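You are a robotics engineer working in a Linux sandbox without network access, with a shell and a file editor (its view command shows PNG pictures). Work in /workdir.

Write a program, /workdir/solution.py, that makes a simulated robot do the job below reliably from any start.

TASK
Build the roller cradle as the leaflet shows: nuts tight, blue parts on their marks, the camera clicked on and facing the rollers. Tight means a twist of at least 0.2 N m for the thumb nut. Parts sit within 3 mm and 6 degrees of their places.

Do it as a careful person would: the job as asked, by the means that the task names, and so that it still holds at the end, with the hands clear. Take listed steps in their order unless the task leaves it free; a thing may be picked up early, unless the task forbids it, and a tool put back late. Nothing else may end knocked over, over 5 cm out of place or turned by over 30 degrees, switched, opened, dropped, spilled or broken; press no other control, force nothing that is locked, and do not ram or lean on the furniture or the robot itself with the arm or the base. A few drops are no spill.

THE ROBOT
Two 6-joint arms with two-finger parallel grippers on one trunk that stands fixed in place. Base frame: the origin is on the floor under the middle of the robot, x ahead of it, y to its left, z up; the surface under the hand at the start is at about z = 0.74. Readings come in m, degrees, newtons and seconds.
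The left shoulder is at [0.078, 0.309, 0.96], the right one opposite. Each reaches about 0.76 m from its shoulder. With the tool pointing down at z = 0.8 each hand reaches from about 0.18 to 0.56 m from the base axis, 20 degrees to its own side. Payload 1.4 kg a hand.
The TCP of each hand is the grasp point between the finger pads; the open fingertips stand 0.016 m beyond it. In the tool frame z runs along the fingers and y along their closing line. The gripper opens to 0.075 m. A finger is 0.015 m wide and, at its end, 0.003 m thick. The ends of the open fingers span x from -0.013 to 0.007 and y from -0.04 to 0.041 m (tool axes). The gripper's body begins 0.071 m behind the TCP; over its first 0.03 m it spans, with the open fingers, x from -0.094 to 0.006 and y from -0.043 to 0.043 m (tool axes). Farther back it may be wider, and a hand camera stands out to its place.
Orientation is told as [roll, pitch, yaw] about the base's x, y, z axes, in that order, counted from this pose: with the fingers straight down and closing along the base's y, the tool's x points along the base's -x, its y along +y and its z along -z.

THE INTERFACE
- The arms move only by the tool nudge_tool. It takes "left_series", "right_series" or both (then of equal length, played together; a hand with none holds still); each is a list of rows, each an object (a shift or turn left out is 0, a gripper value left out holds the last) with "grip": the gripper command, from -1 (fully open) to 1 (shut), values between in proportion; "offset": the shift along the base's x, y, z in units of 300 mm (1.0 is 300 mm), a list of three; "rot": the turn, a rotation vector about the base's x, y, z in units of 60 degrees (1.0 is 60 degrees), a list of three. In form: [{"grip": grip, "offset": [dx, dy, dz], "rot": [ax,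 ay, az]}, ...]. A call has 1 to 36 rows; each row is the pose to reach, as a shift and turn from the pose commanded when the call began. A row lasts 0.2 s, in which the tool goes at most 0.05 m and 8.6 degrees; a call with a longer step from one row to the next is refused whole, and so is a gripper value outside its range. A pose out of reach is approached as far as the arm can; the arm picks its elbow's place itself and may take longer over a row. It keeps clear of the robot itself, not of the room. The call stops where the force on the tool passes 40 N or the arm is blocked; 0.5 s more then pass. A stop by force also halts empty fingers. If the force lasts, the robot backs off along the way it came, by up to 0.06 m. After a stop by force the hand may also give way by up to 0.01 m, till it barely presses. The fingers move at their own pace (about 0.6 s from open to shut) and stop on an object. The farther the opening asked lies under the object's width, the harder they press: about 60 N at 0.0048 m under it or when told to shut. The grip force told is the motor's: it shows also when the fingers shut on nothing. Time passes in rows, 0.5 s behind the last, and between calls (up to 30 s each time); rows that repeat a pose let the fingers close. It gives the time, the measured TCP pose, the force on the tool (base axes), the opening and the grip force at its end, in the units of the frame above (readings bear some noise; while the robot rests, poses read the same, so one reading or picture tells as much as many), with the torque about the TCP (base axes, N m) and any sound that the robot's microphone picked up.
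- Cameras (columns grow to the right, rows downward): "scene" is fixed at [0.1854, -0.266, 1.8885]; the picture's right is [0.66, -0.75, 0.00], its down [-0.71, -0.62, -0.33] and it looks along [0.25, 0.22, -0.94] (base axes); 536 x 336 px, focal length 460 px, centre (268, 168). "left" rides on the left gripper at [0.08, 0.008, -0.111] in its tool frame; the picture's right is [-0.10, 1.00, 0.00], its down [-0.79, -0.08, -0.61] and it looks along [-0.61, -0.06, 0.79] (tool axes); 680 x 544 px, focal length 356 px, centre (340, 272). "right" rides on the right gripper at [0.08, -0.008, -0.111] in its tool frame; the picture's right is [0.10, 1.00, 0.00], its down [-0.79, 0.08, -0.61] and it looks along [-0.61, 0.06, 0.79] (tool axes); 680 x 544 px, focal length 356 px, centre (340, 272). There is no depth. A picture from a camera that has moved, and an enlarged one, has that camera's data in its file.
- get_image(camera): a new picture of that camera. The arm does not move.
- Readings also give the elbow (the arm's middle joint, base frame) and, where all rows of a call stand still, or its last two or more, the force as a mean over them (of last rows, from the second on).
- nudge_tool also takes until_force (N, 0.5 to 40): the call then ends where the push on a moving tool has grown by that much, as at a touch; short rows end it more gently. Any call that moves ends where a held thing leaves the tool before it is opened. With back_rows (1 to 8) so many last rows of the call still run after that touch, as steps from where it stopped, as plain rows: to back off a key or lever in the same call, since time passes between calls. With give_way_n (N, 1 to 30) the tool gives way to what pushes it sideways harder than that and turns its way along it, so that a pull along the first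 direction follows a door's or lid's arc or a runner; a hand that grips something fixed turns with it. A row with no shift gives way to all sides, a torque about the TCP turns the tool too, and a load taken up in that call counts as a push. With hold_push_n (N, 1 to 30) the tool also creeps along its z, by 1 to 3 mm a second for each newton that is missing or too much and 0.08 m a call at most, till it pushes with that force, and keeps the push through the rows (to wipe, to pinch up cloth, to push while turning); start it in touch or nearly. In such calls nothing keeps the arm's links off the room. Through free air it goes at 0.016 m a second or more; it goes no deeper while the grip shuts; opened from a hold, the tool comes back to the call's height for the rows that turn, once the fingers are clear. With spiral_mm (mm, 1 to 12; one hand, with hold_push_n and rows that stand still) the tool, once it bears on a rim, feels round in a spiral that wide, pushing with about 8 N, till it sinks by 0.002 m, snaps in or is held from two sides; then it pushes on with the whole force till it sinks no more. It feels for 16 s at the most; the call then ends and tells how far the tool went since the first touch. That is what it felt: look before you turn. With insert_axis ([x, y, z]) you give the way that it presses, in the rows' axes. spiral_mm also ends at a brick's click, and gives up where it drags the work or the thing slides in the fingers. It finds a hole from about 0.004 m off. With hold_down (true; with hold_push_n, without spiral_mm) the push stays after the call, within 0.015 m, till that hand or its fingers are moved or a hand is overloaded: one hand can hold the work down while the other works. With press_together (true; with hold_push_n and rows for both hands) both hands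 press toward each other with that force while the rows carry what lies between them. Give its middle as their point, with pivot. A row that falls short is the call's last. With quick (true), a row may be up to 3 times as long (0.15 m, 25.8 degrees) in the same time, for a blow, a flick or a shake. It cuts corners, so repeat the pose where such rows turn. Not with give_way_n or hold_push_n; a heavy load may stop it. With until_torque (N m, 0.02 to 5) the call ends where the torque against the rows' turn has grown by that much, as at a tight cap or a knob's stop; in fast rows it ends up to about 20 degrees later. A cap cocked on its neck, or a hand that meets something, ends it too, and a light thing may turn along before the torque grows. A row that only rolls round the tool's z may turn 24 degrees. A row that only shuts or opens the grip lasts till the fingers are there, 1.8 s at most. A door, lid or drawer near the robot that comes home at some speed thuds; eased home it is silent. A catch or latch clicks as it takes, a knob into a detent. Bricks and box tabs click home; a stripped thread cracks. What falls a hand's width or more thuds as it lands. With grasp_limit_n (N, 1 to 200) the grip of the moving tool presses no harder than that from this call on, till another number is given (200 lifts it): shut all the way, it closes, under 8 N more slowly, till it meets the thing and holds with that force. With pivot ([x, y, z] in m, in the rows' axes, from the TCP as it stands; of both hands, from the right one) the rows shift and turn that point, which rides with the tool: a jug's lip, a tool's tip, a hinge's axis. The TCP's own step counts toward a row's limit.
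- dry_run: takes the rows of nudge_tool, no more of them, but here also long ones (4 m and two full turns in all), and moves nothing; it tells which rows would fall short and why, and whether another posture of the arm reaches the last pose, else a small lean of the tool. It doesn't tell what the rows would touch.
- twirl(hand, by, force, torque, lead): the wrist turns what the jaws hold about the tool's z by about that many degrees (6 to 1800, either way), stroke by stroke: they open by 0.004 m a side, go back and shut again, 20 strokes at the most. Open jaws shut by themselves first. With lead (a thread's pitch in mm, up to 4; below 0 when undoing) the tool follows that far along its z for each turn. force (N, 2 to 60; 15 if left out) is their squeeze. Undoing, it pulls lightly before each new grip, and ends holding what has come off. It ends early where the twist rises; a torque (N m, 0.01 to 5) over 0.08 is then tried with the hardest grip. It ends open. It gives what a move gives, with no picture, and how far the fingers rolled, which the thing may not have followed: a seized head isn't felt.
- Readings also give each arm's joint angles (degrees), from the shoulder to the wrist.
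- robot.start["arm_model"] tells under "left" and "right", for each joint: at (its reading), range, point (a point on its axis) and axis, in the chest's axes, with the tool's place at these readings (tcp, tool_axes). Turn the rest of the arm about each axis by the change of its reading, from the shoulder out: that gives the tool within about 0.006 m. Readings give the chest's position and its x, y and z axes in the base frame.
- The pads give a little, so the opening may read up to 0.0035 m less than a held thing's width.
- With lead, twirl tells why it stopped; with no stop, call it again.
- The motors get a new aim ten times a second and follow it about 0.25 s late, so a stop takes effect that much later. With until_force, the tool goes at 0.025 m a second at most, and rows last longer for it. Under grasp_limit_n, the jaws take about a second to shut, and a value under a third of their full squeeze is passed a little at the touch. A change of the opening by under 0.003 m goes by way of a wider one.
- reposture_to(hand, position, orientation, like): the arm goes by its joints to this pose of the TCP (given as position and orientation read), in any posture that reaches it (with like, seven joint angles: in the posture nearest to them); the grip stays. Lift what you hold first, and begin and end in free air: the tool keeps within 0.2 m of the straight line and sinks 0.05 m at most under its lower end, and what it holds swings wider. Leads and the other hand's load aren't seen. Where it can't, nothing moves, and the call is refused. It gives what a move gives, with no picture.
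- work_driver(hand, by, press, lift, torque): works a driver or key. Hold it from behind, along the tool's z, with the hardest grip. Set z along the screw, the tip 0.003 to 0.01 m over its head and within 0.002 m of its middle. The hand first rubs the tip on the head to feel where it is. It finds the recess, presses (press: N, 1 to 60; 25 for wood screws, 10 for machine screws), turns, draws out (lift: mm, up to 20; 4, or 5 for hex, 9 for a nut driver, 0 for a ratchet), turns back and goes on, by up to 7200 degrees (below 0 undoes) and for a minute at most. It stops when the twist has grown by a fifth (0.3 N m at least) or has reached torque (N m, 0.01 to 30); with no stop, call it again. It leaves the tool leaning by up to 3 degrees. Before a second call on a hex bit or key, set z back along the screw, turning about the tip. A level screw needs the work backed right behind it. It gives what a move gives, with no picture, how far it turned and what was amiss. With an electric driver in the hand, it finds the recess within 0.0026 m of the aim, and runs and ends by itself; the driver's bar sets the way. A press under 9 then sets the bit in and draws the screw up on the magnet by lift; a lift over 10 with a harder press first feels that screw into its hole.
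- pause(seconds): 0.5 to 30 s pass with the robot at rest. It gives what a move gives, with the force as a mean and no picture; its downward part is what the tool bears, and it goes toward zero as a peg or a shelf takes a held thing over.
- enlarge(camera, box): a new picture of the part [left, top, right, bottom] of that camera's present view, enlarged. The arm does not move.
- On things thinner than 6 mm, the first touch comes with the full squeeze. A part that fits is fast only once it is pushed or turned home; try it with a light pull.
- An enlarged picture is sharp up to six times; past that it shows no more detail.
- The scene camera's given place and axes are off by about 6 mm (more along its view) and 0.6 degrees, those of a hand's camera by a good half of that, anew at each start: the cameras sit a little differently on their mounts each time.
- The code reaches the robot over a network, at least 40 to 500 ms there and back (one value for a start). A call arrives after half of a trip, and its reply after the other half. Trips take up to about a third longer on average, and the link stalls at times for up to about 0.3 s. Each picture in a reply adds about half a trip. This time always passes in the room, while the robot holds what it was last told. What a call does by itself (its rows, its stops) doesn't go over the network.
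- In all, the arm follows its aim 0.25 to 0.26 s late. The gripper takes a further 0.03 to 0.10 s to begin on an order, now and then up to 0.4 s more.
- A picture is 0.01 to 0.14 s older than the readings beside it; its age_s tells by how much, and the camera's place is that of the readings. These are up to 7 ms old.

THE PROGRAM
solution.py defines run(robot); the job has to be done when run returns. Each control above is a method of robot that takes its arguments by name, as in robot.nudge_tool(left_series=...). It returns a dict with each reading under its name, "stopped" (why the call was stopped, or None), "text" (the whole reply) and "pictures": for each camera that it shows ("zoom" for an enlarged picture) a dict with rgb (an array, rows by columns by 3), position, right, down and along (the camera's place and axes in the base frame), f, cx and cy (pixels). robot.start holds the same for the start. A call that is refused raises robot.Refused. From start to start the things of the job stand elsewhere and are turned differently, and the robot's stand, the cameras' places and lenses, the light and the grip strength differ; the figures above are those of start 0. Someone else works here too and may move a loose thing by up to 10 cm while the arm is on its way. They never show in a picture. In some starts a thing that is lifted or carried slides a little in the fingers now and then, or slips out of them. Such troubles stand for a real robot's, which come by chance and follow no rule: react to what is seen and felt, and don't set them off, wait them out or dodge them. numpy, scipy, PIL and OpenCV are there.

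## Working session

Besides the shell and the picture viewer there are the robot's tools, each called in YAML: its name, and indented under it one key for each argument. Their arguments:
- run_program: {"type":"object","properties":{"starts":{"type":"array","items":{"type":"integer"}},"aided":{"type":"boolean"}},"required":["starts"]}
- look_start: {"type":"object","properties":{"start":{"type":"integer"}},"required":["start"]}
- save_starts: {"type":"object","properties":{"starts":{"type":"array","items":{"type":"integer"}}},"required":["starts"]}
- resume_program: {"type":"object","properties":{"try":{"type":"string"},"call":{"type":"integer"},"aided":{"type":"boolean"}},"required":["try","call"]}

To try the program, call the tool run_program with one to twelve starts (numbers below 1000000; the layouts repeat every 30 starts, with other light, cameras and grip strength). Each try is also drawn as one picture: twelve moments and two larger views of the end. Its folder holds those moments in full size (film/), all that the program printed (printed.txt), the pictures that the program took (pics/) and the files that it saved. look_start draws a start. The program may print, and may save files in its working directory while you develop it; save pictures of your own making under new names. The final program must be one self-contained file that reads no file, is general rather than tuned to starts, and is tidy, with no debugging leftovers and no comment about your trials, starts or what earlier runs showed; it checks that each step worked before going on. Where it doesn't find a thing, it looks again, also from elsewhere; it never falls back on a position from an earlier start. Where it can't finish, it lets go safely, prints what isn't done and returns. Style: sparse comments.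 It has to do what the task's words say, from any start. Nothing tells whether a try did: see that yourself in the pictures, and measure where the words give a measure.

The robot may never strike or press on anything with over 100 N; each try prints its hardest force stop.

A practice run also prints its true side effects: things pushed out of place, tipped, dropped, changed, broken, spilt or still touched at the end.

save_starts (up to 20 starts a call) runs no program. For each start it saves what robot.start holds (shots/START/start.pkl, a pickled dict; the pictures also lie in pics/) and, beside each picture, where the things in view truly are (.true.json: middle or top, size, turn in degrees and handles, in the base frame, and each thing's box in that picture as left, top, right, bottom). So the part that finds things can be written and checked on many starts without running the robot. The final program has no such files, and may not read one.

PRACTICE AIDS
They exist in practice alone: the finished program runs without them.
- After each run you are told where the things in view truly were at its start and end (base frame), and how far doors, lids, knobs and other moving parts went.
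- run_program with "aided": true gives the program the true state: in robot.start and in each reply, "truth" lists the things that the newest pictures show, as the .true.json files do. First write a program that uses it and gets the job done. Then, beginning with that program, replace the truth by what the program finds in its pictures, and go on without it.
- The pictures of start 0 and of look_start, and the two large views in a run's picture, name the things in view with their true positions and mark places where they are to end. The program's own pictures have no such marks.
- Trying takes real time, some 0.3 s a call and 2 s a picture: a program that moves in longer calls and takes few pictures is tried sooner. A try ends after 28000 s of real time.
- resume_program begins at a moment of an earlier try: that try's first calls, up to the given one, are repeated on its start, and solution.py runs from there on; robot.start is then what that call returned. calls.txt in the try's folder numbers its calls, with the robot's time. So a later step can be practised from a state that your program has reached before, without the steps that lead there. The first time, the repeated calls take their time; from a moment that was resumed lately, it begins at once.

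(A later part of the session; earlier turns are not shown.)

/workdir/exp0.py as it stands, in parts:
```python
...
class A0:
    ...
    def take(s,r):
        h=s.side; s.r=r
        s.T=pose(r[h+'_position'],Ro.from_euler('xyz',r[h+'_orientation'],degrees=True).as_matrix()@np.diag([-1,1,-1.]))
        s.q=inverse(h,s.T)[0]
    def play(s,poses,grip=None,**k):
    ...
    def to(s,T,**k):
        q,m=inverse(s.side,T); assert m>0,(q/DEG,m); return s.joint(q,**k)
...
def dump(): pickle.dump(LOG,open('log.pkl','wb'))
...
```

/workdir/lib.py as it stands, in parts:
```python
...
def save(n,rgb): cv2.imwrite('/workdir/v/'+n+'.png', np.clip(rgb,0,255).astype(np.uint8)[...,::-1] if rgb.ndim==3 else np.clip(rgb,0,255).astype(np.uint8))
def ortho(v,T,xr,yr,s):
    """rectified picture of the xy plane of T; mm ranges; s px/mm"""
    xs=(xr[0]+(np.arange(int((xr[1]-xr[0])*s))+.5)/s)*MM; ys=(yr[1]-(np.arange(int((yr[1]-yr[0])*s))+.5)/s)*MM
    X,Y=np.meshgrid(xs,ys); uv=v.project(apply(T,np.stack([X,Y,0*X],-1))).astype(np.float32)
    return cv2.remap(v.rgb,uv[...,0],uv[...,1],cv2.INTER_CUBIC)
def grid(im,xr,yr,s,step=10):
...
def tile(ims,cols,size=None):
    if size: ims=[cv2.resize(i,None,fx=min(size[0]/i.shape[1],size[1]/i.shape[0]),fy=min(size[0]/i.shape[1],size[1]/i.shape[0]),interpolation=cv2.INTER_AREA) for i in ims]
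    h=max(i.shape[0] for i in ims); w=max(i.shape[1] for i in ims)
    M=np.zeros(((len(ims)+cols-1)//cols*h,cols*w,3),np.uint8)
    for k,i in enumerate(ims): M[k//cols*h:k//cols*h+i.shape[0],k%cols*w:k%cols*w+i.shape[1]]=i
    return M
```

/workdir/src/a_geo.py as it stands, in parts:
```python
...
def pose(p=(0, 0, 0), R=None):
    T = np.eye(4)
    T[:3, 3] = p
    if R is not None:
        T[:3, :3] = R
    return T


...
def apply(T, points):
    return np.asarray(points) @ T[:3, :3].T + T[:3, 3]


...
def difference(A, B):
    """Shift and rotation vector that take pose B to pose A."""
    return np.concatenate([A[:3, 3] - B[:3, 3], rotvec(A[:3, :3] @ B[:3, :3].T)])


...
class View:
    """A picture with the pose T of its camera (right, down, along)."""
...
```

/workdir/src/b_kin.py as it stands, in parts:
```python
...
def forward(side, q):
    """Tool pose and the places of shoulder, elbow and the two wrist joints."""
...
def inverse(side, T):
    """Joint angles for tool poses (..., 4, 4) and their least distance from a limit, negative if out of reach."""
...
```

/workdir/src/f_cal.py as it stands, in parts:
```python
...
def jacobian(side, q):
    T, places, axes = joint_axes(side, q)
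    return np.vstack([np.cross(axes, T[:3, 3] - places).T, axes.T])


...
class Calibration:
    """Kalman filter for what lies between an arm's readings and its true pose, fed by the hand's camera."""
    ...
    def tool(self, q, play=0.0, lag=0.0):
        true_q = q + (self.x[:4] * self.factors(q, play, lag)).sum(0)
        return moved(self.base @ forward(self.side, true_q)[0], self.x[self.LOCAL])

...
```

run_program:
  starts: [7,37]

```text
start 7: the program ran to its end; ended at 183 s after 141 calls; force stops 0; side effects: none; picture: runs/007_start7/film.png
truly, at the start (base frame, m): cradle bracket middle [0.594, 0.477, 0.76], turned -87.0 degrees; cradle bracket middle [0.298, 0.145, 0.76], turned -43.0 degrees; cradle bracket middle [0.247, -0.293, 0.76], turned -178.0 degrees; cradle bracket middle [0.587, -0.301, 0.76], turned 23.0 degrees; cradle rail middle [0.335, -0.075, 0.75], turned -104.0 degrees; roller saddle middle [0.49, 0.477, 0.767], turned 99.0 degrees; roller middle [0.357, -0.459, 0.77], turned -56.0 degrees; roller middle [0.398, -0.431, 0.77], turned -56.0 degrees; roller saddle middle [0.303, 0.237, 0.767], turned -93.0 degrees; roller middle [0.439, -0.403, 0.77], turned -56.0 degrees; roller middle [0.48, -0.374, 0.77], turned -56.0 degrees; end stop middle [0.357, 0.359, 0.79], turned 145.0 degrees; camera post middle [0.592, -0.071, 0.788], turned 150.0 degrees; thumb nut middle [0.575, 0.167, 0.766], turned -111.0 degrees; thumb nut middle [0.607, 0.417, 0.766], turned -170.0 degrees; thumb nut middle [0.477, 0.24, 0.766], turned -173.0 degrees
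truly, at the end (base frame, m): cradle bracket middle [0.594, 0.477, 0.76], turned -87.0 degrees; cradle bracket middle [0.247, -0.293, 0.76], turned -178.0 degrees; cradle rail middle [0.335, -0.075, 0.75], turned -104.0 degrees; roller saddle middle [0.49, 0.477, 0.767], turned 99.0 degrees; roller middle [0.357, -0.459, 0.77], turned -56.0 degrees; roller middle [0.398, -0.431, 0.77], turned -56.0 degrees; roller saddle middle [0.303, 0.237, 0.767], turned -93.0 degrees; roller middle [0.439, -0.403, 0.77], turned -56.0 degrees; roller middle [0.48, -0.374, 0.77], turned -56.0 degrees; end stop middle [0.357, 0.359, 0.79], turned 145.0 degrees; camera post middle [0.592, -0.071, 0.788], turned 150.0 degrees; thumb nut middle [0.575, 0.167, 0.766], turned -111.0 degrees; thumb nut middle [0.607, 0.417, 0.766], turned -170.0 degrees; thumb nut middle [0.477, 0.24, 0.766], turned -173.0 degrees; thumb nut middle [0.38, 0.461, 0.766], turned 40.0 degrees; camera middle [0.497, -0.27, 0.755], turned 20.0 degrees
STOP stopped in row 11 (left hand): the force on the tool changed by as much as was asked; the commanded pose now lies on the row's line, as far along as the tool got

start 37: the program ran to its end; ended at 178 s after 141 calls; force stops 0; side effects: none; picture: runs/007_start37/film.png
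truly, at the start (base frame, m): cradle bracket middle [0.594, 0.477, 0.76], turned -87.0 degrees; cradle bracket middle [0.298, 0.145, 0.76], turned -43.0 degrees; cradle bracket middle [0.247, -0.293, 0.76], turned -178.0 degrees; cradle bracket middle [0.587, -0.301, 0.76], turned 23.0 degrees; cradle rail middle [0.335, -0.075, 0.75], turned -104.0 degrees; roller saddle middle [0.49, 0.477, 0.767], turned 99.0 degrees; roller middle [0.357, -0.459, 0.77], turned -56.0 degrees; roller middle [0.398, -0.431, 0.77], turned -56.0 degrees; roller saddle middle [0.303, 0.237, 0.767], turned -93.0 degrees; roller middle [0.439, -0.403, 0.77], turned -56.0 degrees; roller middle [0.48, -0.374, 0.77], turned -56.0 degrees; end stop middle [0.357, 0.359, 0.79], turned 145.0 degrees; camera post middle [0.592, -0.071, 0.788], turned 150.0 degrees; thumb nut middle [0.575, 0.167, 0.766], turned -111.0 degrees; thumb nut middle [0.607, 0.417, 0.766], turned -170.0 degrees; thumb nut middle [0.477, 0.24, 0.766], turned -173.0 degrees
truly, at the end (base frame, m): cradle bracket middle [0.594, 0.477, 0.76], turned -87.0 degrees; cradle bracket middle [0.298, 0.145, 0.76], turned -43.0 degrees; cradle bracket middle [0.247, -0.293, 0.76], turned -178.0 degrees; cradle rail middle [0.335, -0.075, 0.75], turned -104.0 degrees; roller saddle middle [0.49, 0.477, 0.767], turned 99.0 degrees; roller middle [0.357, -0.459, 0.77], turned -56.0 degrees; roller middle [0.398, -0.431, 0.77], turned -56.0 degrees; roller middle [0.439, -0.403, 0.77], turned -56.0 degrees; roller middle [0.48, -0.374, 0.77], turned -56.0 degrees; end stop middle [0.357, 0.359, 0.79], turned 145.0 degrees; camera post middle [0.592, -0.071, 0.788], turned 150.0 degrees; thumb nut middle [0.575, 0.167,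 0.766], turned -111.0 degrees; thumb nut middle [0.607, 0.417, 0.766], turned -170.0 degrees; thumb nut middle [0.477, 0.24, 0.766], turned -173.0 degrees; thumb nut middle [0.38, 0.461, 0.766], turned 40.0 degrees; camera middle [0.497, -0.27, 0.755], turned 20.0 degrees
STOP stopped in row 10 (left hand): the force on the tool changed by as much as was asked; the commanded pose now lies on the row's line, as far along as the tool got
```

```bash
cd /workdir && cat > t11.py <<'E'
from lib import *
np.set_printoptions(precision=2,floatmode='fixed')
L=pickle.load(open(f'runs/007_start{sys.argv[1]}/log.pkl','rb'))
q0=None;n=0
for l in L:
    if l[0]=='mark':
        print('--',l[1]); mk=l[1]; n=0
        if mk=='cross': break
    if l[0]=='text': print(l[1][:330])
    if l[0]=='move' and l[1]=='left':
        q=inverse('left',l[3])[0]; lag=inverse('left',l[2])[0]-q; r=l[4]; F=np.array(r.get('left_mean force',r['left_force']))
        tau=-jacobian('left',q).T@np.r_[F,r['left_ft_torque']]; n+=1
        if mk=='steps': 
            if n%2==0 or n<4: print(lag/DEG)
        elif 'press' in mk:
            if n%2==0: print(lag/DEG,'tau',tau,'F',F.round(1),'p',((l[3][:3,3]-[.43,0,.768])/MM).round(1))
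        else: print('%.1f'%r['t'],lag/DEG,'p',((l[3][:3,3]-l[2][:3,3])/MM).round(1),r['left_finger_gap'])
E
python t11.py 7
```

```text
left hand would fall short: row 1 (row 1: joint 4 at its end (1 is at the shoulder); short by 0.58 m and 0.0 degrees; no clear posture reaches the last pose from here)
-- start
1.8 [ 0.00  0.02 -0.02  0.00  0.00  0.00] p [-0.10  0.00  0.00] 0.075
6.5 [ 0.00  0.02 -0.02  0.00  0.00  0.00] p [-0.10  0.00  0.00] 0.075
7.4 [ 0.00  0.02 -0.02  0.00  0.00  0.00] p [-0.10  0.00  0.00] 0.075
9.5 [-0.27  0.79  0.36 -0.35 -0.30 -0.07] p [-1.30  2.00  5.30] 0.075
10.4 [-0.38  0.85  0.22 -0.28 -0.31  0.02] p [-1.90  2.10  5.00] 0.075
11.8 [-0.46  0.42  0.33 -0.35 -0.20 -0.06] p [-2.00  2.20  3.40] 0.038
13.2 [-0.39  0.43  0.29 -0.32 -0.30 -0.09] p [-2.00  2.10  3.30] 0.0
23.5 [ 0.21  0.47 -0.28 -0.16  0.50  0.01] p [-3.10 -1.70  2.40] 0.0
-- creep
24.7 [ 0.33 -0.02  0.47 -0.23  0.38  0.03] p [-1.70 -3.70  2.00] 0.0
26.4 [ 0.33 -0.02  0.49 -0.25  0.38  0.03] p [-1.70 -3.70  2.10] 0.0
29.1 [ 0.34 -0.06  0.57 -0.29  0.38  0.03] p [-1.60 -3.80  2.10] 0.0
33.7 [ 0.33 -0.09  0.62 -0.31  0.38  0.02] p [-1.50 -3.80  2.10] 0.0
42.4 [ 0.32 -0.19  0.79 -0.38  0.38  0.01] p [-1.20 -3.90  2.10] 0.0
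-- steps
[ 0.39 -0.05  0.90 -0.18  0.43  0.19]
[ 0.36 -0.13  1.23 -0.60  0.23  0.27]
[0.35 0.25 0.63 0.07 0.37 0.46]
[ 0.34  0.23  0.96 -0.22  0.18  0.46]
[ 0.45  0.41  0.79 -0.34  0.14  0.78]
[ 0.36  0.40  0.56 -0.30  0.22  0.52]
[ 0.41  0.74 -0.16  0.15  0.06  0.77]
[ 0.28  0.92 -0.32  0.45  0.39  0.56]
[ 0.13  0.55 -0.47  0.08  0.10  0.21]
[-0.06  0.29 -0.48 -0.05 -0.04  0.01]
[-0.20  0.09 -0.87  0.05 -0.25 -0.33]
[-0.14 -0.34 -0.07 -0.52 -0.31 -0.48]
[-0.35 -0.58 -0.47 -0.17 -0.19 -0.50]
[-0.37 -0.70 -0.60 -0.10  0.04 -0.63]
[-0.18 -0.88 -0.25 -0.26 -0.25 -0.37]
[-0.30 -1.08 -0.17 -0.11 -0.05 -0.51]
[-0.14 -1.22  0.28 -0.11 -0.22 -0.48]
[ 0.00 -0.80  0.07  0.17 -0.01 -0.14]
[ 0.14 -0.33 -0.75  0.52  0.27  0.12]
[ 0.34 -0.07 -0.47  0.45  0.29  0.43]
[ 0.21  0.30 -0.60  0.52  0.59  0.51]
[ 0.21  0.43 -0.13  0.48  0.45  0.63]
[0.30 0.58 0.15 0.14 0.37 0.64]
[ 0.22  0.28  0.63 -0.15  0.26  0.28]
[-0.01 -0.10  2.98 -1.71 -0.37 -0.31]
-- press0
[-0.09  0.33  1.75 -1.20 -0.35 -0.39] tau [-0.08  0.48  0.33  0.11 -0.04 -0.01] F [ 0.60 -0.30  0.80] p [ 4.30 -0.80 25.90]
[-0.04  0.76  0.35 -0.44 -0.34 -0.34] tau [-0.16  0.65  0.52  0.24 -0.08 -0.02] F [ 1.20 -0.50  1.00] p [ 2.70 -0.10 17.70]
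[-0.07  0.82  0.81 -0.65 -0.36 -0.27] tau [-0.00  0.66  0.28 -0.09 -0.03 -0.04] F [0.00 0.10 1.50] p [ 4.00 -0.90 14.00]
[-0.06  0.18  1.89 -1.39 -0.34 -0.26] tau [-0.00  0.27 -0.01 -0.22 -0.07 -0.02] F [-0.50  0.40  0.90] p [ 4.00 -1.00  7.30]
[-0.05  0.54  1.45 -1.11 -0.35 -0.25] tau [-0.04  1.58  1.01  0.25 -0.02 -0.01] F [ 1.40 -1.00  2.80] p [ 4.30 -1.30  2.40]
[-0.06  1.45  0.98 -1.44 -0.26 -0.26] tau [-0.13  3.66  2.67  1.01 -0.05 -0.03] F [ 4.50 -3.20  5.90] p [ 3.80 -1.20  2.20]
[-0.06  2.59  0.08 -1.39 -0.28 -0.26] tau [-0.20  3.63  2.11  0.29 -0.12 -0.05] F [ 2.20 -1.10  7.00] p [ 3.80 -1.10  2.00]
[-0.12  1.19  0.18 -0.18 -0.27 -0.32] tau [-0.02  0.48 -0.38 -0.84 -0.01 -0.02] F [-2.50  2.10  2.30] p [ 4.50 -1.00  2.30]
[-0.12  0.24 -0.56  0.21 -0.29 -0.32] tau [-0.07 -0.71 -0.92 -0.74 -0.03 -0.03] F [-2.40  2.10 -0.30] p [0.50 2.30 3.70]
[-0.17 -0.40 -1.36  0.84 -0.25 -0.37] tau [-0.04 -0.53 -0.17  0.16 -0.03  0.02] F [ 0.30 -0.20 -1.40] p [-1.70  4.40  7.30]
[-0.28 -0.68 -0.57 -0.02  0.54 -0.31] tau [-0.21  0.20  0.80  0.58 -0.05 -0.02] F [ 2.40 -1.30 -0.30] p [-3.30  4.00 53.70]
-- press25
[-0.14  0.59  0.52 -0.58  0.47 -0.24] tau [-0.13  0.48  0.23 -0.02 -0.03 -0.01] F [0.00 0.30 1.20] p [ 2.10 -1.70 22.60]
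[-0.10  0.67  0.71 -0.84  0.49 -0.29] tau [0.11 0.66 0.53 0.16 0.05 0.01] F [ 0.30 -0.50  1.30] p [ 2.20 -2.30 17.80]
[-0.02  0.83  0.36 -0.66  0.36 -0.21] tau [-0.14  0.65  0.41  0.07 -0.04 -0.03] F [0.30 0.20 1.50] p [ 1.30 -2.00 11.60]
[-0.09  0.67  0.34 -0.89  0.42 -0.27] tau [-0.02  0.31 -0.16 -0.24  0.03  0.01] F [-1.00  0.80  1.20] p [ 0.50 -0.70  4.00]
[-0.02  0.80  0.32 -0.59  0.36 -0.21] tau [-0.14  0.55  0.46  0.16 -0.04  0.01] F [ 0.60 -0.20  1.10] p [ 1.40 -2.10 -0.80]
[-0.14  1.38  0.48 -1.34  0.37 -0.23] tau [-0.10  2.17  0.89 -0.05 -0.03  0.01] F [-1.00  1.00  5.50] p [ 2.10 -1.40 -2.20]
[-0.07  2.14  0.62 -2.23  0.34 -0.17] tau [-0.07  3.22  0.99 -0.30 -0.00  0.01] F [-2.50  2.20  8.50] p [ 1.80 -1.80 -2.50]
[-0.01  0.59  0.37 -0.44  0.36 -0.21] tau [-0.17  1.23  0.38 -0.08 -0.06 -0.01] F [-0.80  1.10  3.20] p [ 1.60 -2.30 -2.00]
[-0.06 -0.85 -0.10  1.38  0.38 -0.25] tau [-0.08 -0.49 -0.14  0.09  0.03 -0.00] F [ 0.50 -0.10 -1.40] p [ 1.40 -1.70 -1.80]
[-0.12 -0.89 -0.63  0.24  0.42 -0.25] tau [-0.01 -0.85 -0.63 -0.19 -0.00 -0.02] F [-0.30  0.40 -1.70] p [-4.60  3.70  6.20]
[ 0.04  0.45 -0.45  0.08 -0.26 -0.25] tau [-0.02 -1.40 -2.69 -2.05 -0.02  0.00] F [-6.70  5.40 -0.20] p [-0.30  1.00 33.70]
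-- stop
153.8 [ 0.17  2.95  1.37 -3.63 -0.30 -0.24] p [ 2.30 -2.30 29.10] 0.0
t: 153.8
left_position: [0.4323, -0.0023, 0.7691]
left_orientation: [0.3, -10.7, -35.4]
left_force: [0.4, -0.3, -0.4]
left_ft_torque: [0.01, 0.0, -0.03]
left_finger_gap: 0.0
left_gripper_force: 44.8
left_joint angles: [39.1, 57.3, 0.0, 67.2, 44.9, 91.0, 3.7]
left_elbow: [0.2478, 0.147, 1.1031]
right_position: [0.2497, -0.5217, 0
155.1 [0.00 0.00 0.00 0.00 0.00 0.00] p [0.00 0.00 0.00] 0.0
156.4 [-0.05 -1.47 -1.06  0.63 -0.07 -0.03] p [ -5.80   5.50 -16.10] 0.0
157.6 [-0.05 -1.05 -0.95  0.80 -0.02 -0.04] p [ -3.50   3.50 -12.40] 0.0
159.0 [-0.01 -0.10 -0.41  0.21  0.02 -0.01] p [-1.30  1.10 -2.50] 0.0
160.2 [-0.03  0.29 -0.29  0.10 -0.00 -0.03] p [-0.10  0.40  1.10] 0.0
161.6 [-0.12 -1.58 -0.56  0.34  0.03 -0.10] p [ -3.60   4.20 -15.00] 0.0
-- cross
```

```bash
cd /workdir && cat > t11.py <<'E'
from lib import *
np.set_printoptions(precision=2,floatmode='fixed')
def qr(r,side):
    a=np.array(r[side+'_joint angles']); return np.array([-a[0],a[1],a[3],a[4],90-a[5],-a[6]])*DEG
for f,st in (('005',7),('005',37),('006',67),('007',7)):
  for side in ('left','right'):
    L=[l for l in pickle.load(open(f'runs/{f}_start{st}/log.pkl','rb')) if l[0]=='move' and l[1]==side]
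    D=np.array([qr(l[4],side)-inverse(side,l[3])[0] for l in L])/DEG
    E=np.array([difference(forward(side,qr(l[4],side))[0],l[3])/UNITS for l in L])
    print(f,st,side,len(L),D.mean(0),D.std(0),E.mean(0),E.std(0))
    if f=='007': continue
    A=[];y=[]
    for a,l in zip(L,L[1:]):
        q=qr(l[4],side); dq=q-qr(a[4],side); lag=inverse(side,l[2])[0]-q; Ji=np.linalg.inv(jacobian(side,q))
        for j in range(6):
            if abs(dq[j])>1*DEG: A.append(np.r_[Ji[j,:3]*MM/DEG,Ji[j,3:]@l[2][:3,:3],np.eye(6)[j]*np.sign(dq[j]),np.eye(6)[j]]); y.append(lag[j]/DEG)
    A,y=np.array(A),np.array(y); c=np.linalg.solve(A.T@A+np.diag([.002]*3+[.05]*3+[.001]*6+[.3]*6),A.T@y); print('    delta',c[:6],'d',c[6:12],'b',c[12:],'res',np.array([(A@c-y)[A[:,12+j]>0].std() for j in range(6)]))
L=pickle.load(open(f'runs/007_start7/log.pkl','rb')); i=[k for k,l in enumerate(L) if l[0]=='mark' and l[1]=='steps'][0]
q0=qr(L[i-1][4],'left'); c0=inverse('left',L[i-1][2])[0]
for l in L[i+1:i+31]: print('%.2f'%((inverse('left',l[2])[0]-c0)[0]/DEG),((qr(l[4],'left')-q0)/DEG).round(1),difference(l[3],l[2])/UNITS)
E
python t11.py
```

```text
005 7 left 67 [-0.00  0.01 -0.02  0.02 -0.46 -0.00] [ 0.03  0.05  0.07  0.06 15.76  0.04] [-5.42  1.74  1.17  0.61  1.78 -0.33] [24.37 37.63  6.91 12.90  8.44  2.70]
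    delta [ 9.13  7.45 21.59  0.04 -6.33 -0.07] d [ 0.17  0.82  0.97 -0.08 -8.40  0.12] b [-1.26  4.22 -0.79  1.31 -3.43 -1.20] res [ 1.34  1.30  2.27  2.14 19.25  1.39]
005 7 right 67 [-52.64  -0.01   0.01  -0.01  -0.00 -53.67] [33.74  0.05  0.07  0.06  0.04 75.88] [   2.23 -378.61   -1.78   -4.58   -2.93   11.24] [ 25.34 159.68   7.98  11.74  11.73  79.76]
    delta [181.95   7.57 -54.56  11.73 -11.75  19.68] d [-12.14  -0.42  -4.21  -3.33  -1.33 -32.87] b [ 49.63 -30.26  30.72   5.50   0.12 -18.24] res [30.17  4.18 10.19  9.81 11.02 78.23]
005 37 left 67 [ 0.01  0.00 -0.00 -0.00 -0.50  0.01] [ 0.04  0.05  0.07  0.06 15.72  0.05] [-5.43  1.73  1.06  0.58  1.79 -0.33] [24.36 37.51  6.96 12.85  8.45  2.67]
    delta [ 9.88  7.07 22.62  0.26 -6.19  0.19] d [ 0.23  0.68  0.67  0.06 -9.00  0.13] b [-1.30  4.08 -0.41  1.09 -3.79 -1.59] res [ 1.37  1.24  2.24  2.01 19.35  1.42]
005 37 right 67 [-52.49   0.00   0.00  -0.01  -0.00 -53.53] [33.69  0.05  0.07  0.07  0.04 75.89] [   2.08 -377.26   -1.82   -4.71   -2.89   11.24] [ 25.39 159.73   8.05  11.83  11.80  79.70]
    delta [187.01  -6.43 -51.60  13.35 -15.09  24.74] d [-10.68  -0.33  -4.68  -4.17  -2.47 -35.39] b [ 50.84 -31.95  33.10   5.26  -2.41 -18.67] res [29.80  4.36 10.69 10.26 12.50 76.68]
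006 67 left 37 [-0.00  0.01 -0.00  0.00  0.29  0.01] [ 0.04  0.05  0.07  0.06 36.35  0.05] [-25.59   6.86  15.11   2.64   9.26  -0.44] [48.16 84.94 19.39 29.76 17.17  6.93]
    delta [-2.76 -5.07  3.49 -0.69 -7.31 -0.06] d [ -0.38  -0.29   0.59   0.97 -23.06  -1.27] b [ 0.76  2.87 -0.36 -0.22  4.33  2.10] res [ 2.86  3.44  4.94  4.87 24.92  3.10]
006 67 right 38 [-10.98  -0.01   0.01  -0.01   0.00  17.07] [ 64.09   0.05   0.09   0.07   0.04 154.94] [-27.59 -92.70  13.25   0.99  17.68   9.62] [ 45.90 339.96  21.12  19.94  37.52  98.48]
    delta [ 161.65  -17.04 -165.54    0.01  -11.04   -4.23] d [ -20.26   -0.49  -11.92   -8.48    0.63 -105.35] b [ 11.53 -43.05  21.10  24.15  -0.61 -78.00] res [ 42.76  11.75  19.80  18.32   7.50 128.71]
007 7 left 114 [ 0.00  0.00 -0.03  0.02 -1.09 -0.01] [0.03 0.07 0.12 0.09 7.21 0.04] [-2.28 -2.34  0.22 -1.06  0.87  0.15] [ 9.12 17.46  0.65  3.02  1.87  6.22]
007 7 right 10 [ 9.08 -0.01  0.01 -0.02  0.00 -6.25] [73.38  0.04  0.05  0.04  0.03 82.63] [ 0.87 -9.24  0.09  0.25 -0.01 51.33] [  0.85 372.37   0.24   0.90   0.16  85.88]
0.15 [0.10 0.00 0.10 0.00 0.00 0.00] [-0.59 -5.52  3.77 -0.78 -0.24 -0.32]
0.30 [ 0.20  0.20  0.00  0.50 -0.40  0.00] [-0.47 -4.64  4.53 -0.54 -0.21 -0.16]
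0.45 [ 0.40  0.10  0.50  0.10 -0.40  0.00] [-0.13 -5.46  4.96 -0.96 -0.46  0.00]
0.60 [ 0.60  0.20  0.50  0.50 -0.70  0.10] [ 0.42 -5.09  6.29 -0.83 -0.60  0.06]
0.75 [ 0.70  0.20  1.20  0.40 -0.70  0.10] [-0.90 -4.82  5.10 -0.91 -0.36  0.23]
0.90 [ 0.80  0.20  1.10  0.80 -1.10  0.10] [-0.91 -5.25  6.79 -0.78 -0.51  0.28]
1.05 [ 1.00  0.30  1.40  0.60 -1.10  0.60] [-0.01 -4.48  6.86 -1.00 -0.66  0.07]
1.20 [ 1.10  0.60  1.50  1.10 -1.40  0.70] [-1.08 -4.22  5.62 -0.66 -0.34  0.10]
1.35 [ 1.40  0.60  2.30  0.70 -1.40  0.70] [-1.14 -4.06  3.87 -0.85 -0.27  0.27]
1.50 [ 1.40  0.60  2.50  1.00 -1.80  0.80] [-1.69 -3.91  5.10 -0.63 -0.49  0.34]
1.65 [ 1.60  0.70  2.50  1.10 -1.70  1.30] [-1.02 -4.75  5.91 -0.85 -0.64 -0.07]
1.80 [ 1.80  0.70  2.90  1.00 -1.80  1.30] [-0.83 -4.20  5.70 -1.03 -0.58  0.20]
1.65 [ 1.70  0.70  2.90  1.10 -1.80  1.30] [-1.42 -2.05  4.01 -0.48 -0.29  0.15]
1.50 [ 1.70  0.70  2.90  1.00 -1.80  1.30] [-1.69 -0.61  2.20 -0.20 -0.05  0.06]
1.35 [ 1.60  0.80  2.50  1.20 -1.70  1.30] [-1.24  0.84  1.87  0.09  0.04  0.09]
1.20 [ 1.60  0.70  2.60  0.80 -1.60  1.30] [-1.18  1.68  0.12  0.18  0.17  0.08]
1.05 [ 1.50  0.70  2.40  0.90 -1.50  1.20] [-1.21  3.72 -1.04  0.45  0.40 -0.00]
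0.90 [ 1.40  0.70  2.40  0.70 -1.60  1.20] [-1.21  4.25 -3.21  0.70  0.41 -0.07]
0.75 [ 1.30  0.80  2.10  0.70 -1.20  1.20] [-1.20  4.28 -3.90  0.76  0.66 -0.10]
0.60 [ 1.10  0.80  1.50  0.70 -1.20  1.10] [-0.88  3.71 -3.11  0.90  0.50 -0.26]
0.45 [ 1.00  0.70  1.60  0.20 -0.80  0.80] [-0.43  3.44 -4.94  0.63  0.62 -0.03]
0.30 [ 0.90  0.70  1.60  0.20 -0.80  0.80] [-0.37  5.16 -6.87  1.00  0.79 -0.09]
0.15 [ 0.80  0.70  1.60 -0.30 -0.60  0.80] [-0.39  4.78 -8.63  0.95  0.87 -0.22]
0.00 [ 0.70  0.60  1.40 -0.20 -0.40  0.70] [-0.80  5.10 -8.50  0.96  1.03 -0.25]
-0.15 [ 0.50  0.50  0.80 -0.60 -0.10  0.50] [ 1.11  2.91 -6.89  0.58  0.62 -0.38]
-0.30 [ 0.20  0.50  0.70 -0.30 -0.20  0.10] [-0.86  3.92 -8.49  1.14  0.89 -0.11]
-0.45 [ 0.10  0.40  0.70 -0.50  0.10  0.00] [-1.22  4.02 -9.70  1.14  1.18 -0.07]
-0.60 [ 0.00  0.20  0.60 -1.00  0.20 -0.10] [ 0.15  3.82 -9.74  1.01  0.95 -0.18]
-0.75 [-0.20  0.40 -0.10 -0.70  0.20 -0.30] [ 0.33  3.32 -9.49  1.21  0.85 -0.23]
-0.90 [-0.40  0.10 -0.30 -1.10  0.30 -0.40] [ 1.03  2.01 -8.75  0.94  0.59 -0.26]
```

```bash
cd /workdir && sed -i 's/return np.array(\[-a\[0\],a\[1\],a\[3\],a\[4\],90-a\[5\],-a\[6\]\])\*DEG/s=1 if side=="right" else -1; return np.array([s*a[0],a[1],a[3],a[4],s*(90-a[5]),s*a[6]])*DEG/' t11.py && python t11.py | head -14
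cat > t10.py <<'E'
from lib import *
L=[l for l in pickle.load(open('runs/007_start37/log.pkl','rb')) if l[0]=='pic']
g=lambda l:(l[4]['rgb']**.6*10).clip(0,255).astype(np.uint8)
save('a',tile([g(l)[:300,100:580][::-1,::-1] for l in L if l[5]=='cross']+[g(L[1])]+[g(l)[::-1,::-1] for l in L if l[5]=='crosszoom'][:3],3,(600,400)))
E
python t10.py
```

```text
005 7 left 67 [-0.00  0.01 -0.02  0.02 -0.00 -0.00] [0.03 0.05 0.07 0.06 0.04 0.04] [-0.01 -0.05  0.07  0.00  0.00 -0.00] [0.22 0.19 0.22 0.04 0.05 0.05]
    delta [ 0.47  1.45 -3.97 -0.16 -0.05  0.00] d [0.14 0.97 0.95 0.35 0.33 0.44] b [-0.15 -0.02 -0.99  1.07 -0.05 -0.16] res [0.16 0.32 0.47 0.33 0.15 0.17]
005 7 right 67 [-0.01 -0.01  0.01 -0.01 -0.00  0.01] [0.03 0.05 0.07 0.06 0.04 0.05] [ 0.02 -0.02  0.04  0.00 -0.01 -0.01] [0.21 0.21 0.24 0.04 0.06 0.05]
    delta [ 0.69 -0.94  0.64  0.05 -0.25 -0.72] d [0.21 0.67 0.44 0.21 0.40 0.41] b [ 0.01 -0.06  0.21 -0.12 -0.01  0.78] res [0.24 0.32 0.56 0.33 0.19 0.22]
005 37 left 67 [ 0.01  0.00 -0.00 -0.00 -0.00  0.01] [0.04 0.05 0.07 0.06 0.04 0.05] [ 0.03  0.03 -0.02  0.00 -0.00 -0.00] [0.21 0.25 0.24 0.05 0.05 0.05]
    delta [ 0.38 -0.61 -0.44 -0.11 -0.18 -0.11] d [0.17 0.77 0.60 0.29 0.37 0.51] b [ 0.09  0.06 -0.35  0.43 -0.11  0.12] res [0.12 0.23 0.36 0.23 0.14 0.13]
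005 37 right 67 [ 0.01  0.00  0.00 -0.01 -0.00 -0.00] [0.04 0.05 0.07 0.07 0.04 0.05] [-0.01  0.03 -0.02 -0.00 -0.01  0.01] [0.21 0.24 0.25 0.04 0.05 0.05]
    delta [ 0.33  0.78  0.97  0.00 -0.11 -0.14] d [0.26 0.79 0.60 0.39 0.46 0.43] b [-0.07 -0.14  0.22 -0.15  0.02  0.07] res [0.09 0.17 0.26 0.20 0.11 0.13]
006 67 left 37 [-0.00  0.01 -0.00  0.00  0.01  0.01] [0.04 0.05 0.07 0.06 0.04 0.05] [-0.00  0.00 -0.03  0.02  0.00 -0.01] [0.22 0.18 0.18 0.04 0.05 0.05]
    delta [ 0.02 -0.64  1.59  0.03  0.04 -0.18] d [0.21 0.58 0.62 0.36 0.43 0.52] b [ 0.05  0.16  0.14 -0.26 -0.02  0.26] res [0.11 0.26 0.31 0.23 0.15 0.20]
006 67 right 38 [-0.01 -0.01  0.01 -0.01  0.00  0.01] [0.04 0.05 0.09 0.07 0.04 0.05] [ 0.02 -0.03  0.04  0.01 -0.01 -0.01] [0.25 0.25 0.26 0.04 0.05 0.05]
    delta [-0.29  0.09  0.56  0.04  0.02 -0.14] d [0.25 0.68 0.61 0.37 0.53 0.43] b [-0.05  0.03  0.08 -0.13  0.04  0.07] res [0.12 0.31 0.41 0.28 0.17 0.14]
007 7 left 114 [ 0.00  0.00 -0.03  0.02 -0.01 -0.01] [0.03 0.07 0.12 0.09 0.05 0.04] [ 0.04 -0.03  0.08 -0.01 -0.00  0.01] [0.23 0.26 0.25 0.04 0.05 0.05]
007 7 right 10 [ 0.00 -0.01  0.01 -0.02  0.00  0.01] [0.03 0.04 0.05 0.04 0.03 0.05] [ 0.05 -0.02  0.04 -0.01 -0.03 -0.01] [0.21 0.19 0.22 0.04 0.03 0.05]
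```

View /workdir/v/a.png

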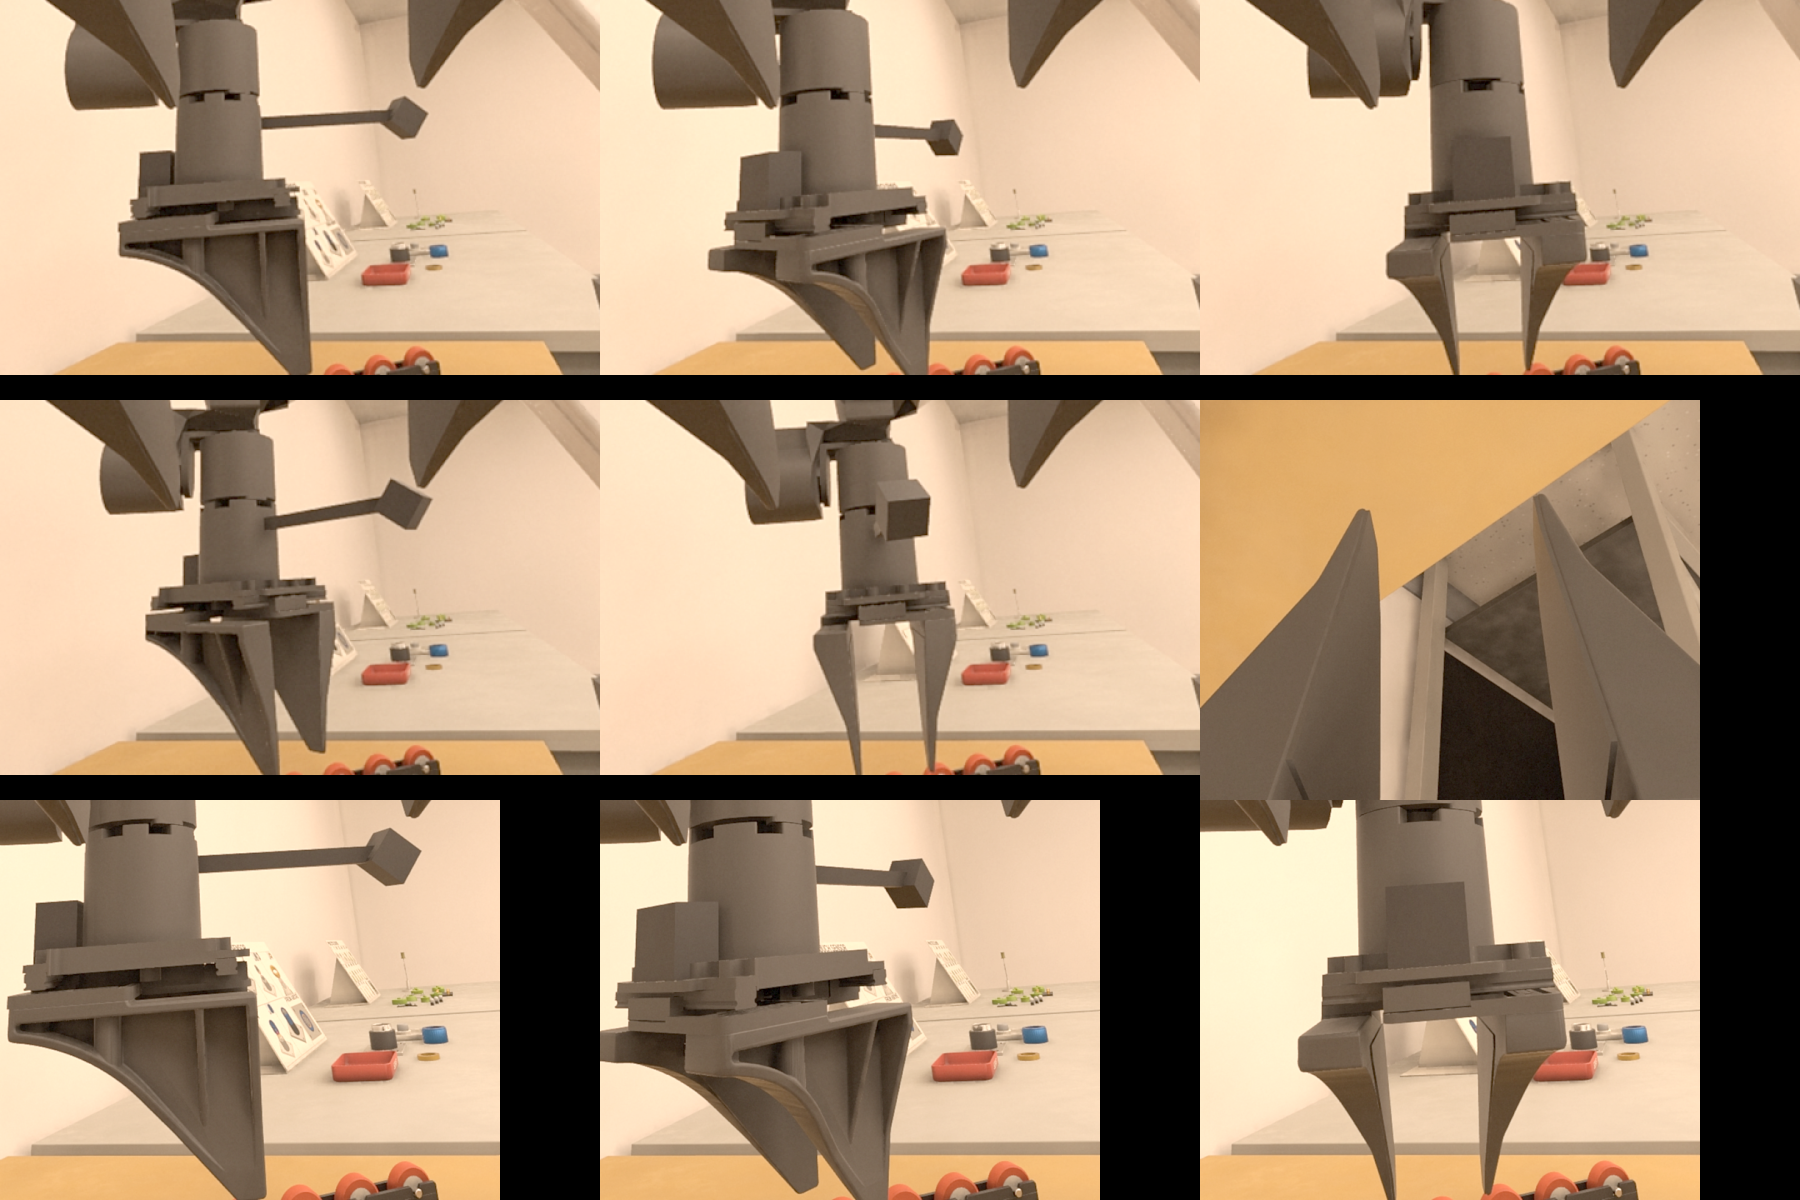

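```bash
cd /workdir && cat > t10.py <<'E'
from lib import *
C=pickle.load(open('calib7.pkl','rb'))
def cal(st,h): c=Calibration(h); c.__dict__=C[st,h]; return c
ims=[]
for st in (7,):
  V=[]
  for l in pickle.load(open(f'runs/007_start{st}/log.pkl','rb')):
    if l[0]=='move' and l[1]=='right': TR=cal(st,'right').tool(inverse('right',l[3])[0])
    if l[0]=='pic' and l[5]=='cross':
        v=View(l[4]); c=cal(st,'left'); v.T=c.tool(inverse('left',v.T@inv(MOUNT['left']))[0])@c.mount; v.rgb=(v.rgb**.6*10).clip(0,255).astype(np.uint8); V.append((v,TR))
  v,T=V[0]; s=np.sign(apply(inv(T),v.T[:3,3])[1]); print(apply(inv(T),v.T[:3,3]))
  for y in (s*.019,0):
    r=(-120,120),(-30,230); ims.append(grid(ortho(v,T@pose([0,y,0],np.array([EX,-EZ,EY]).T),*r,3),*r,3))
  v,T=V[4]; r=(-70,70),(-30,230); ims.append(grid(ortho(v,T@pose([0.006,0,0],np.array([EY,-EZ,-EX]).T),*r,3),*r,3))
save('a',np.hstack(ims))
E
python t10.py
```

```text
[-0.0108  0.3167 -0.0758]
```

View /workdir/v/a.png

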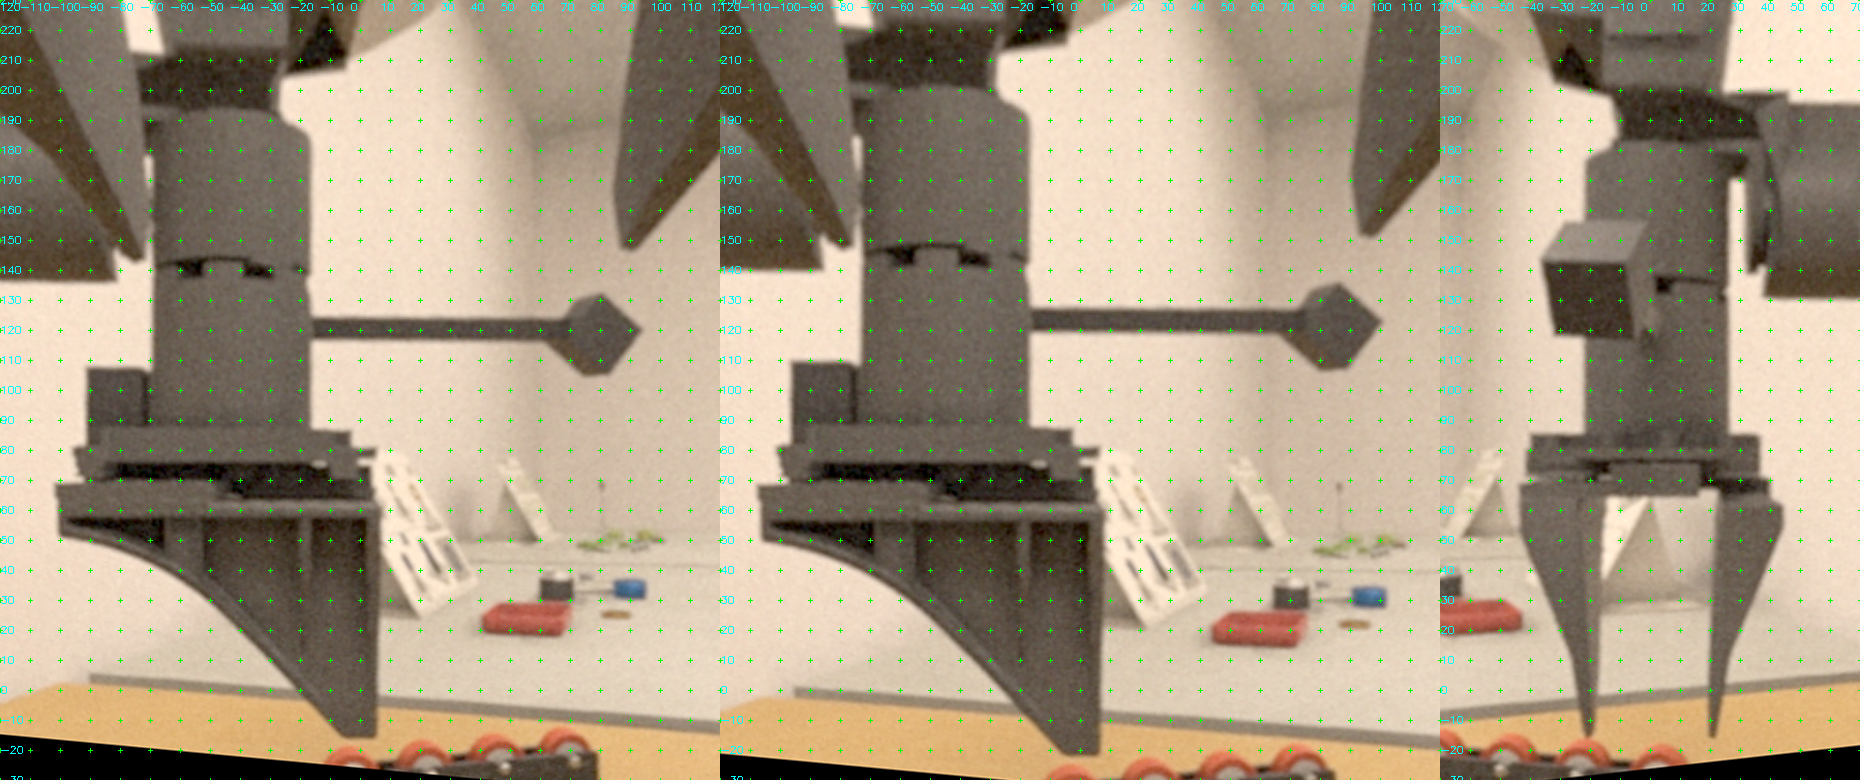

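```bash
cd /workdir
cat > solution.py <<'E'
import sys; sys.path.insert(0,'/workdir')
from exp0 import *
def qof(a):
    r,side=a.r,a.side; x=np.array(r[side+'_joint angles']); s=1 if side=='right' else -1
    q=np.array([s*x[0],x[1],x[3],x[4],s*(90-x[5]),s*x[6]])*DEG
    W=1/(UNITS*[.05,.05,.05,.035,.035,.035]); J=jacobian(side,q)*W[:,None]
    return q+np.linalg.solve(J.T@J+np.eye(6)/(.03*DEG)**2,J.T@(W*difference(a.T,forward(side,q)[0])))
def run(robot):
    L,R=A0(robot,'left'),A0(robot,'right'); OUT=[]
    rng=np.random.default_rng(1)
    def go(qs): L.play([forward('left',q)[0] for q in qs]); return qof(L)
    R.to(tool([.25,-.52,.93],-50,5))
    for i in range(3):
        r=robot.reposture_to(hand='left',position=L.r['left_position'],orientation=L.r['left_orientation']); T=L.T; L.take(r); print(r['t'],r['text'][:90].split('\n')[0],difference(L.T,T)/UNITS); L.cmd=T
        q=qof(L); a=go([q+3*DEG]*3)-q-3*DEG; go([q]); b=go([q-3*DEG]*3)-q+3*DEG; print(((a+b)/2/DEG).round(2),((b-a)/2/DEG).round(2))
    D=np.array([.2,.65,.6,.33,.4,.45])*DEG
    try:
      for k in range(16):
        T=tool([.46,.05,.89]+rng.uniform(-1,1,3)*[.04,.08,.01],rng.uniform(-40,10),rng.uniform(10,25)); L.to(T); qs=inverse('left',T)[0]
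        mode=k%4; q=qof(L); d=D.copy(); b=np.zeros(6); s=np.sign(qs-q); E=[qs-q]
        for it in range(6):
            if mode==0: q=go([qs-s*2.5*D]+[qs+s*d]*3+[qs]); d=d+.8*s*(qs-q)
            if mode==1: q=go([qs+b+a*D for a in (2.6,-2.3,2,-1.8,1.6,-1.4,1.2,-1,0)]); b=b+.8*(qs-q)
            if mode==2: q=go([qs+b+a*D for a in (2.5,2.5,-2,2,-2,2,-2,1.5,0)]); b=b+.8*(qs-q)
            if mode==3:
                e=qs-q; on=np.abs(e)>.07*DEG
                if it==0: d=1.1*D
                q1=go([q+on*(np.sign(e)*d+1.5*e),q+e*on]); d=d+on*np.clip(np.sign(e)*(qs-q1),-.15*DEG,.15*DEG); q=q1
            E.append(qs-q)
        OUT.append((mode,qs,np.array(E)))
    finally: pickle.dump(OUT,open('out.pkl','wb')); dump()
E
cat > t11.py <<'E'
from lib import *
np.set_printoptions(precision=2,floatmode='fixed')
O=[o for f in glob.glob('runs/%s_*/out.pkl'%sys.argv[1]) for o in pickle.load(open(f,'rb'))]
for m in range(4):
    E=np.array([o[2] for o in O if o[0]==m])/DEG; P=np.array([o[2]@jacobian('left',o[1])[:3].T for o in O if o[0]==m])/MM
    print('mode',m)
    for i in range(E.shape[1]): print('  ',np.sqrt((E[:,i]**2).mean(0)),np.sqrt((P[:,i]**2).mean(0)))
E
```

```text
(no output)
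```

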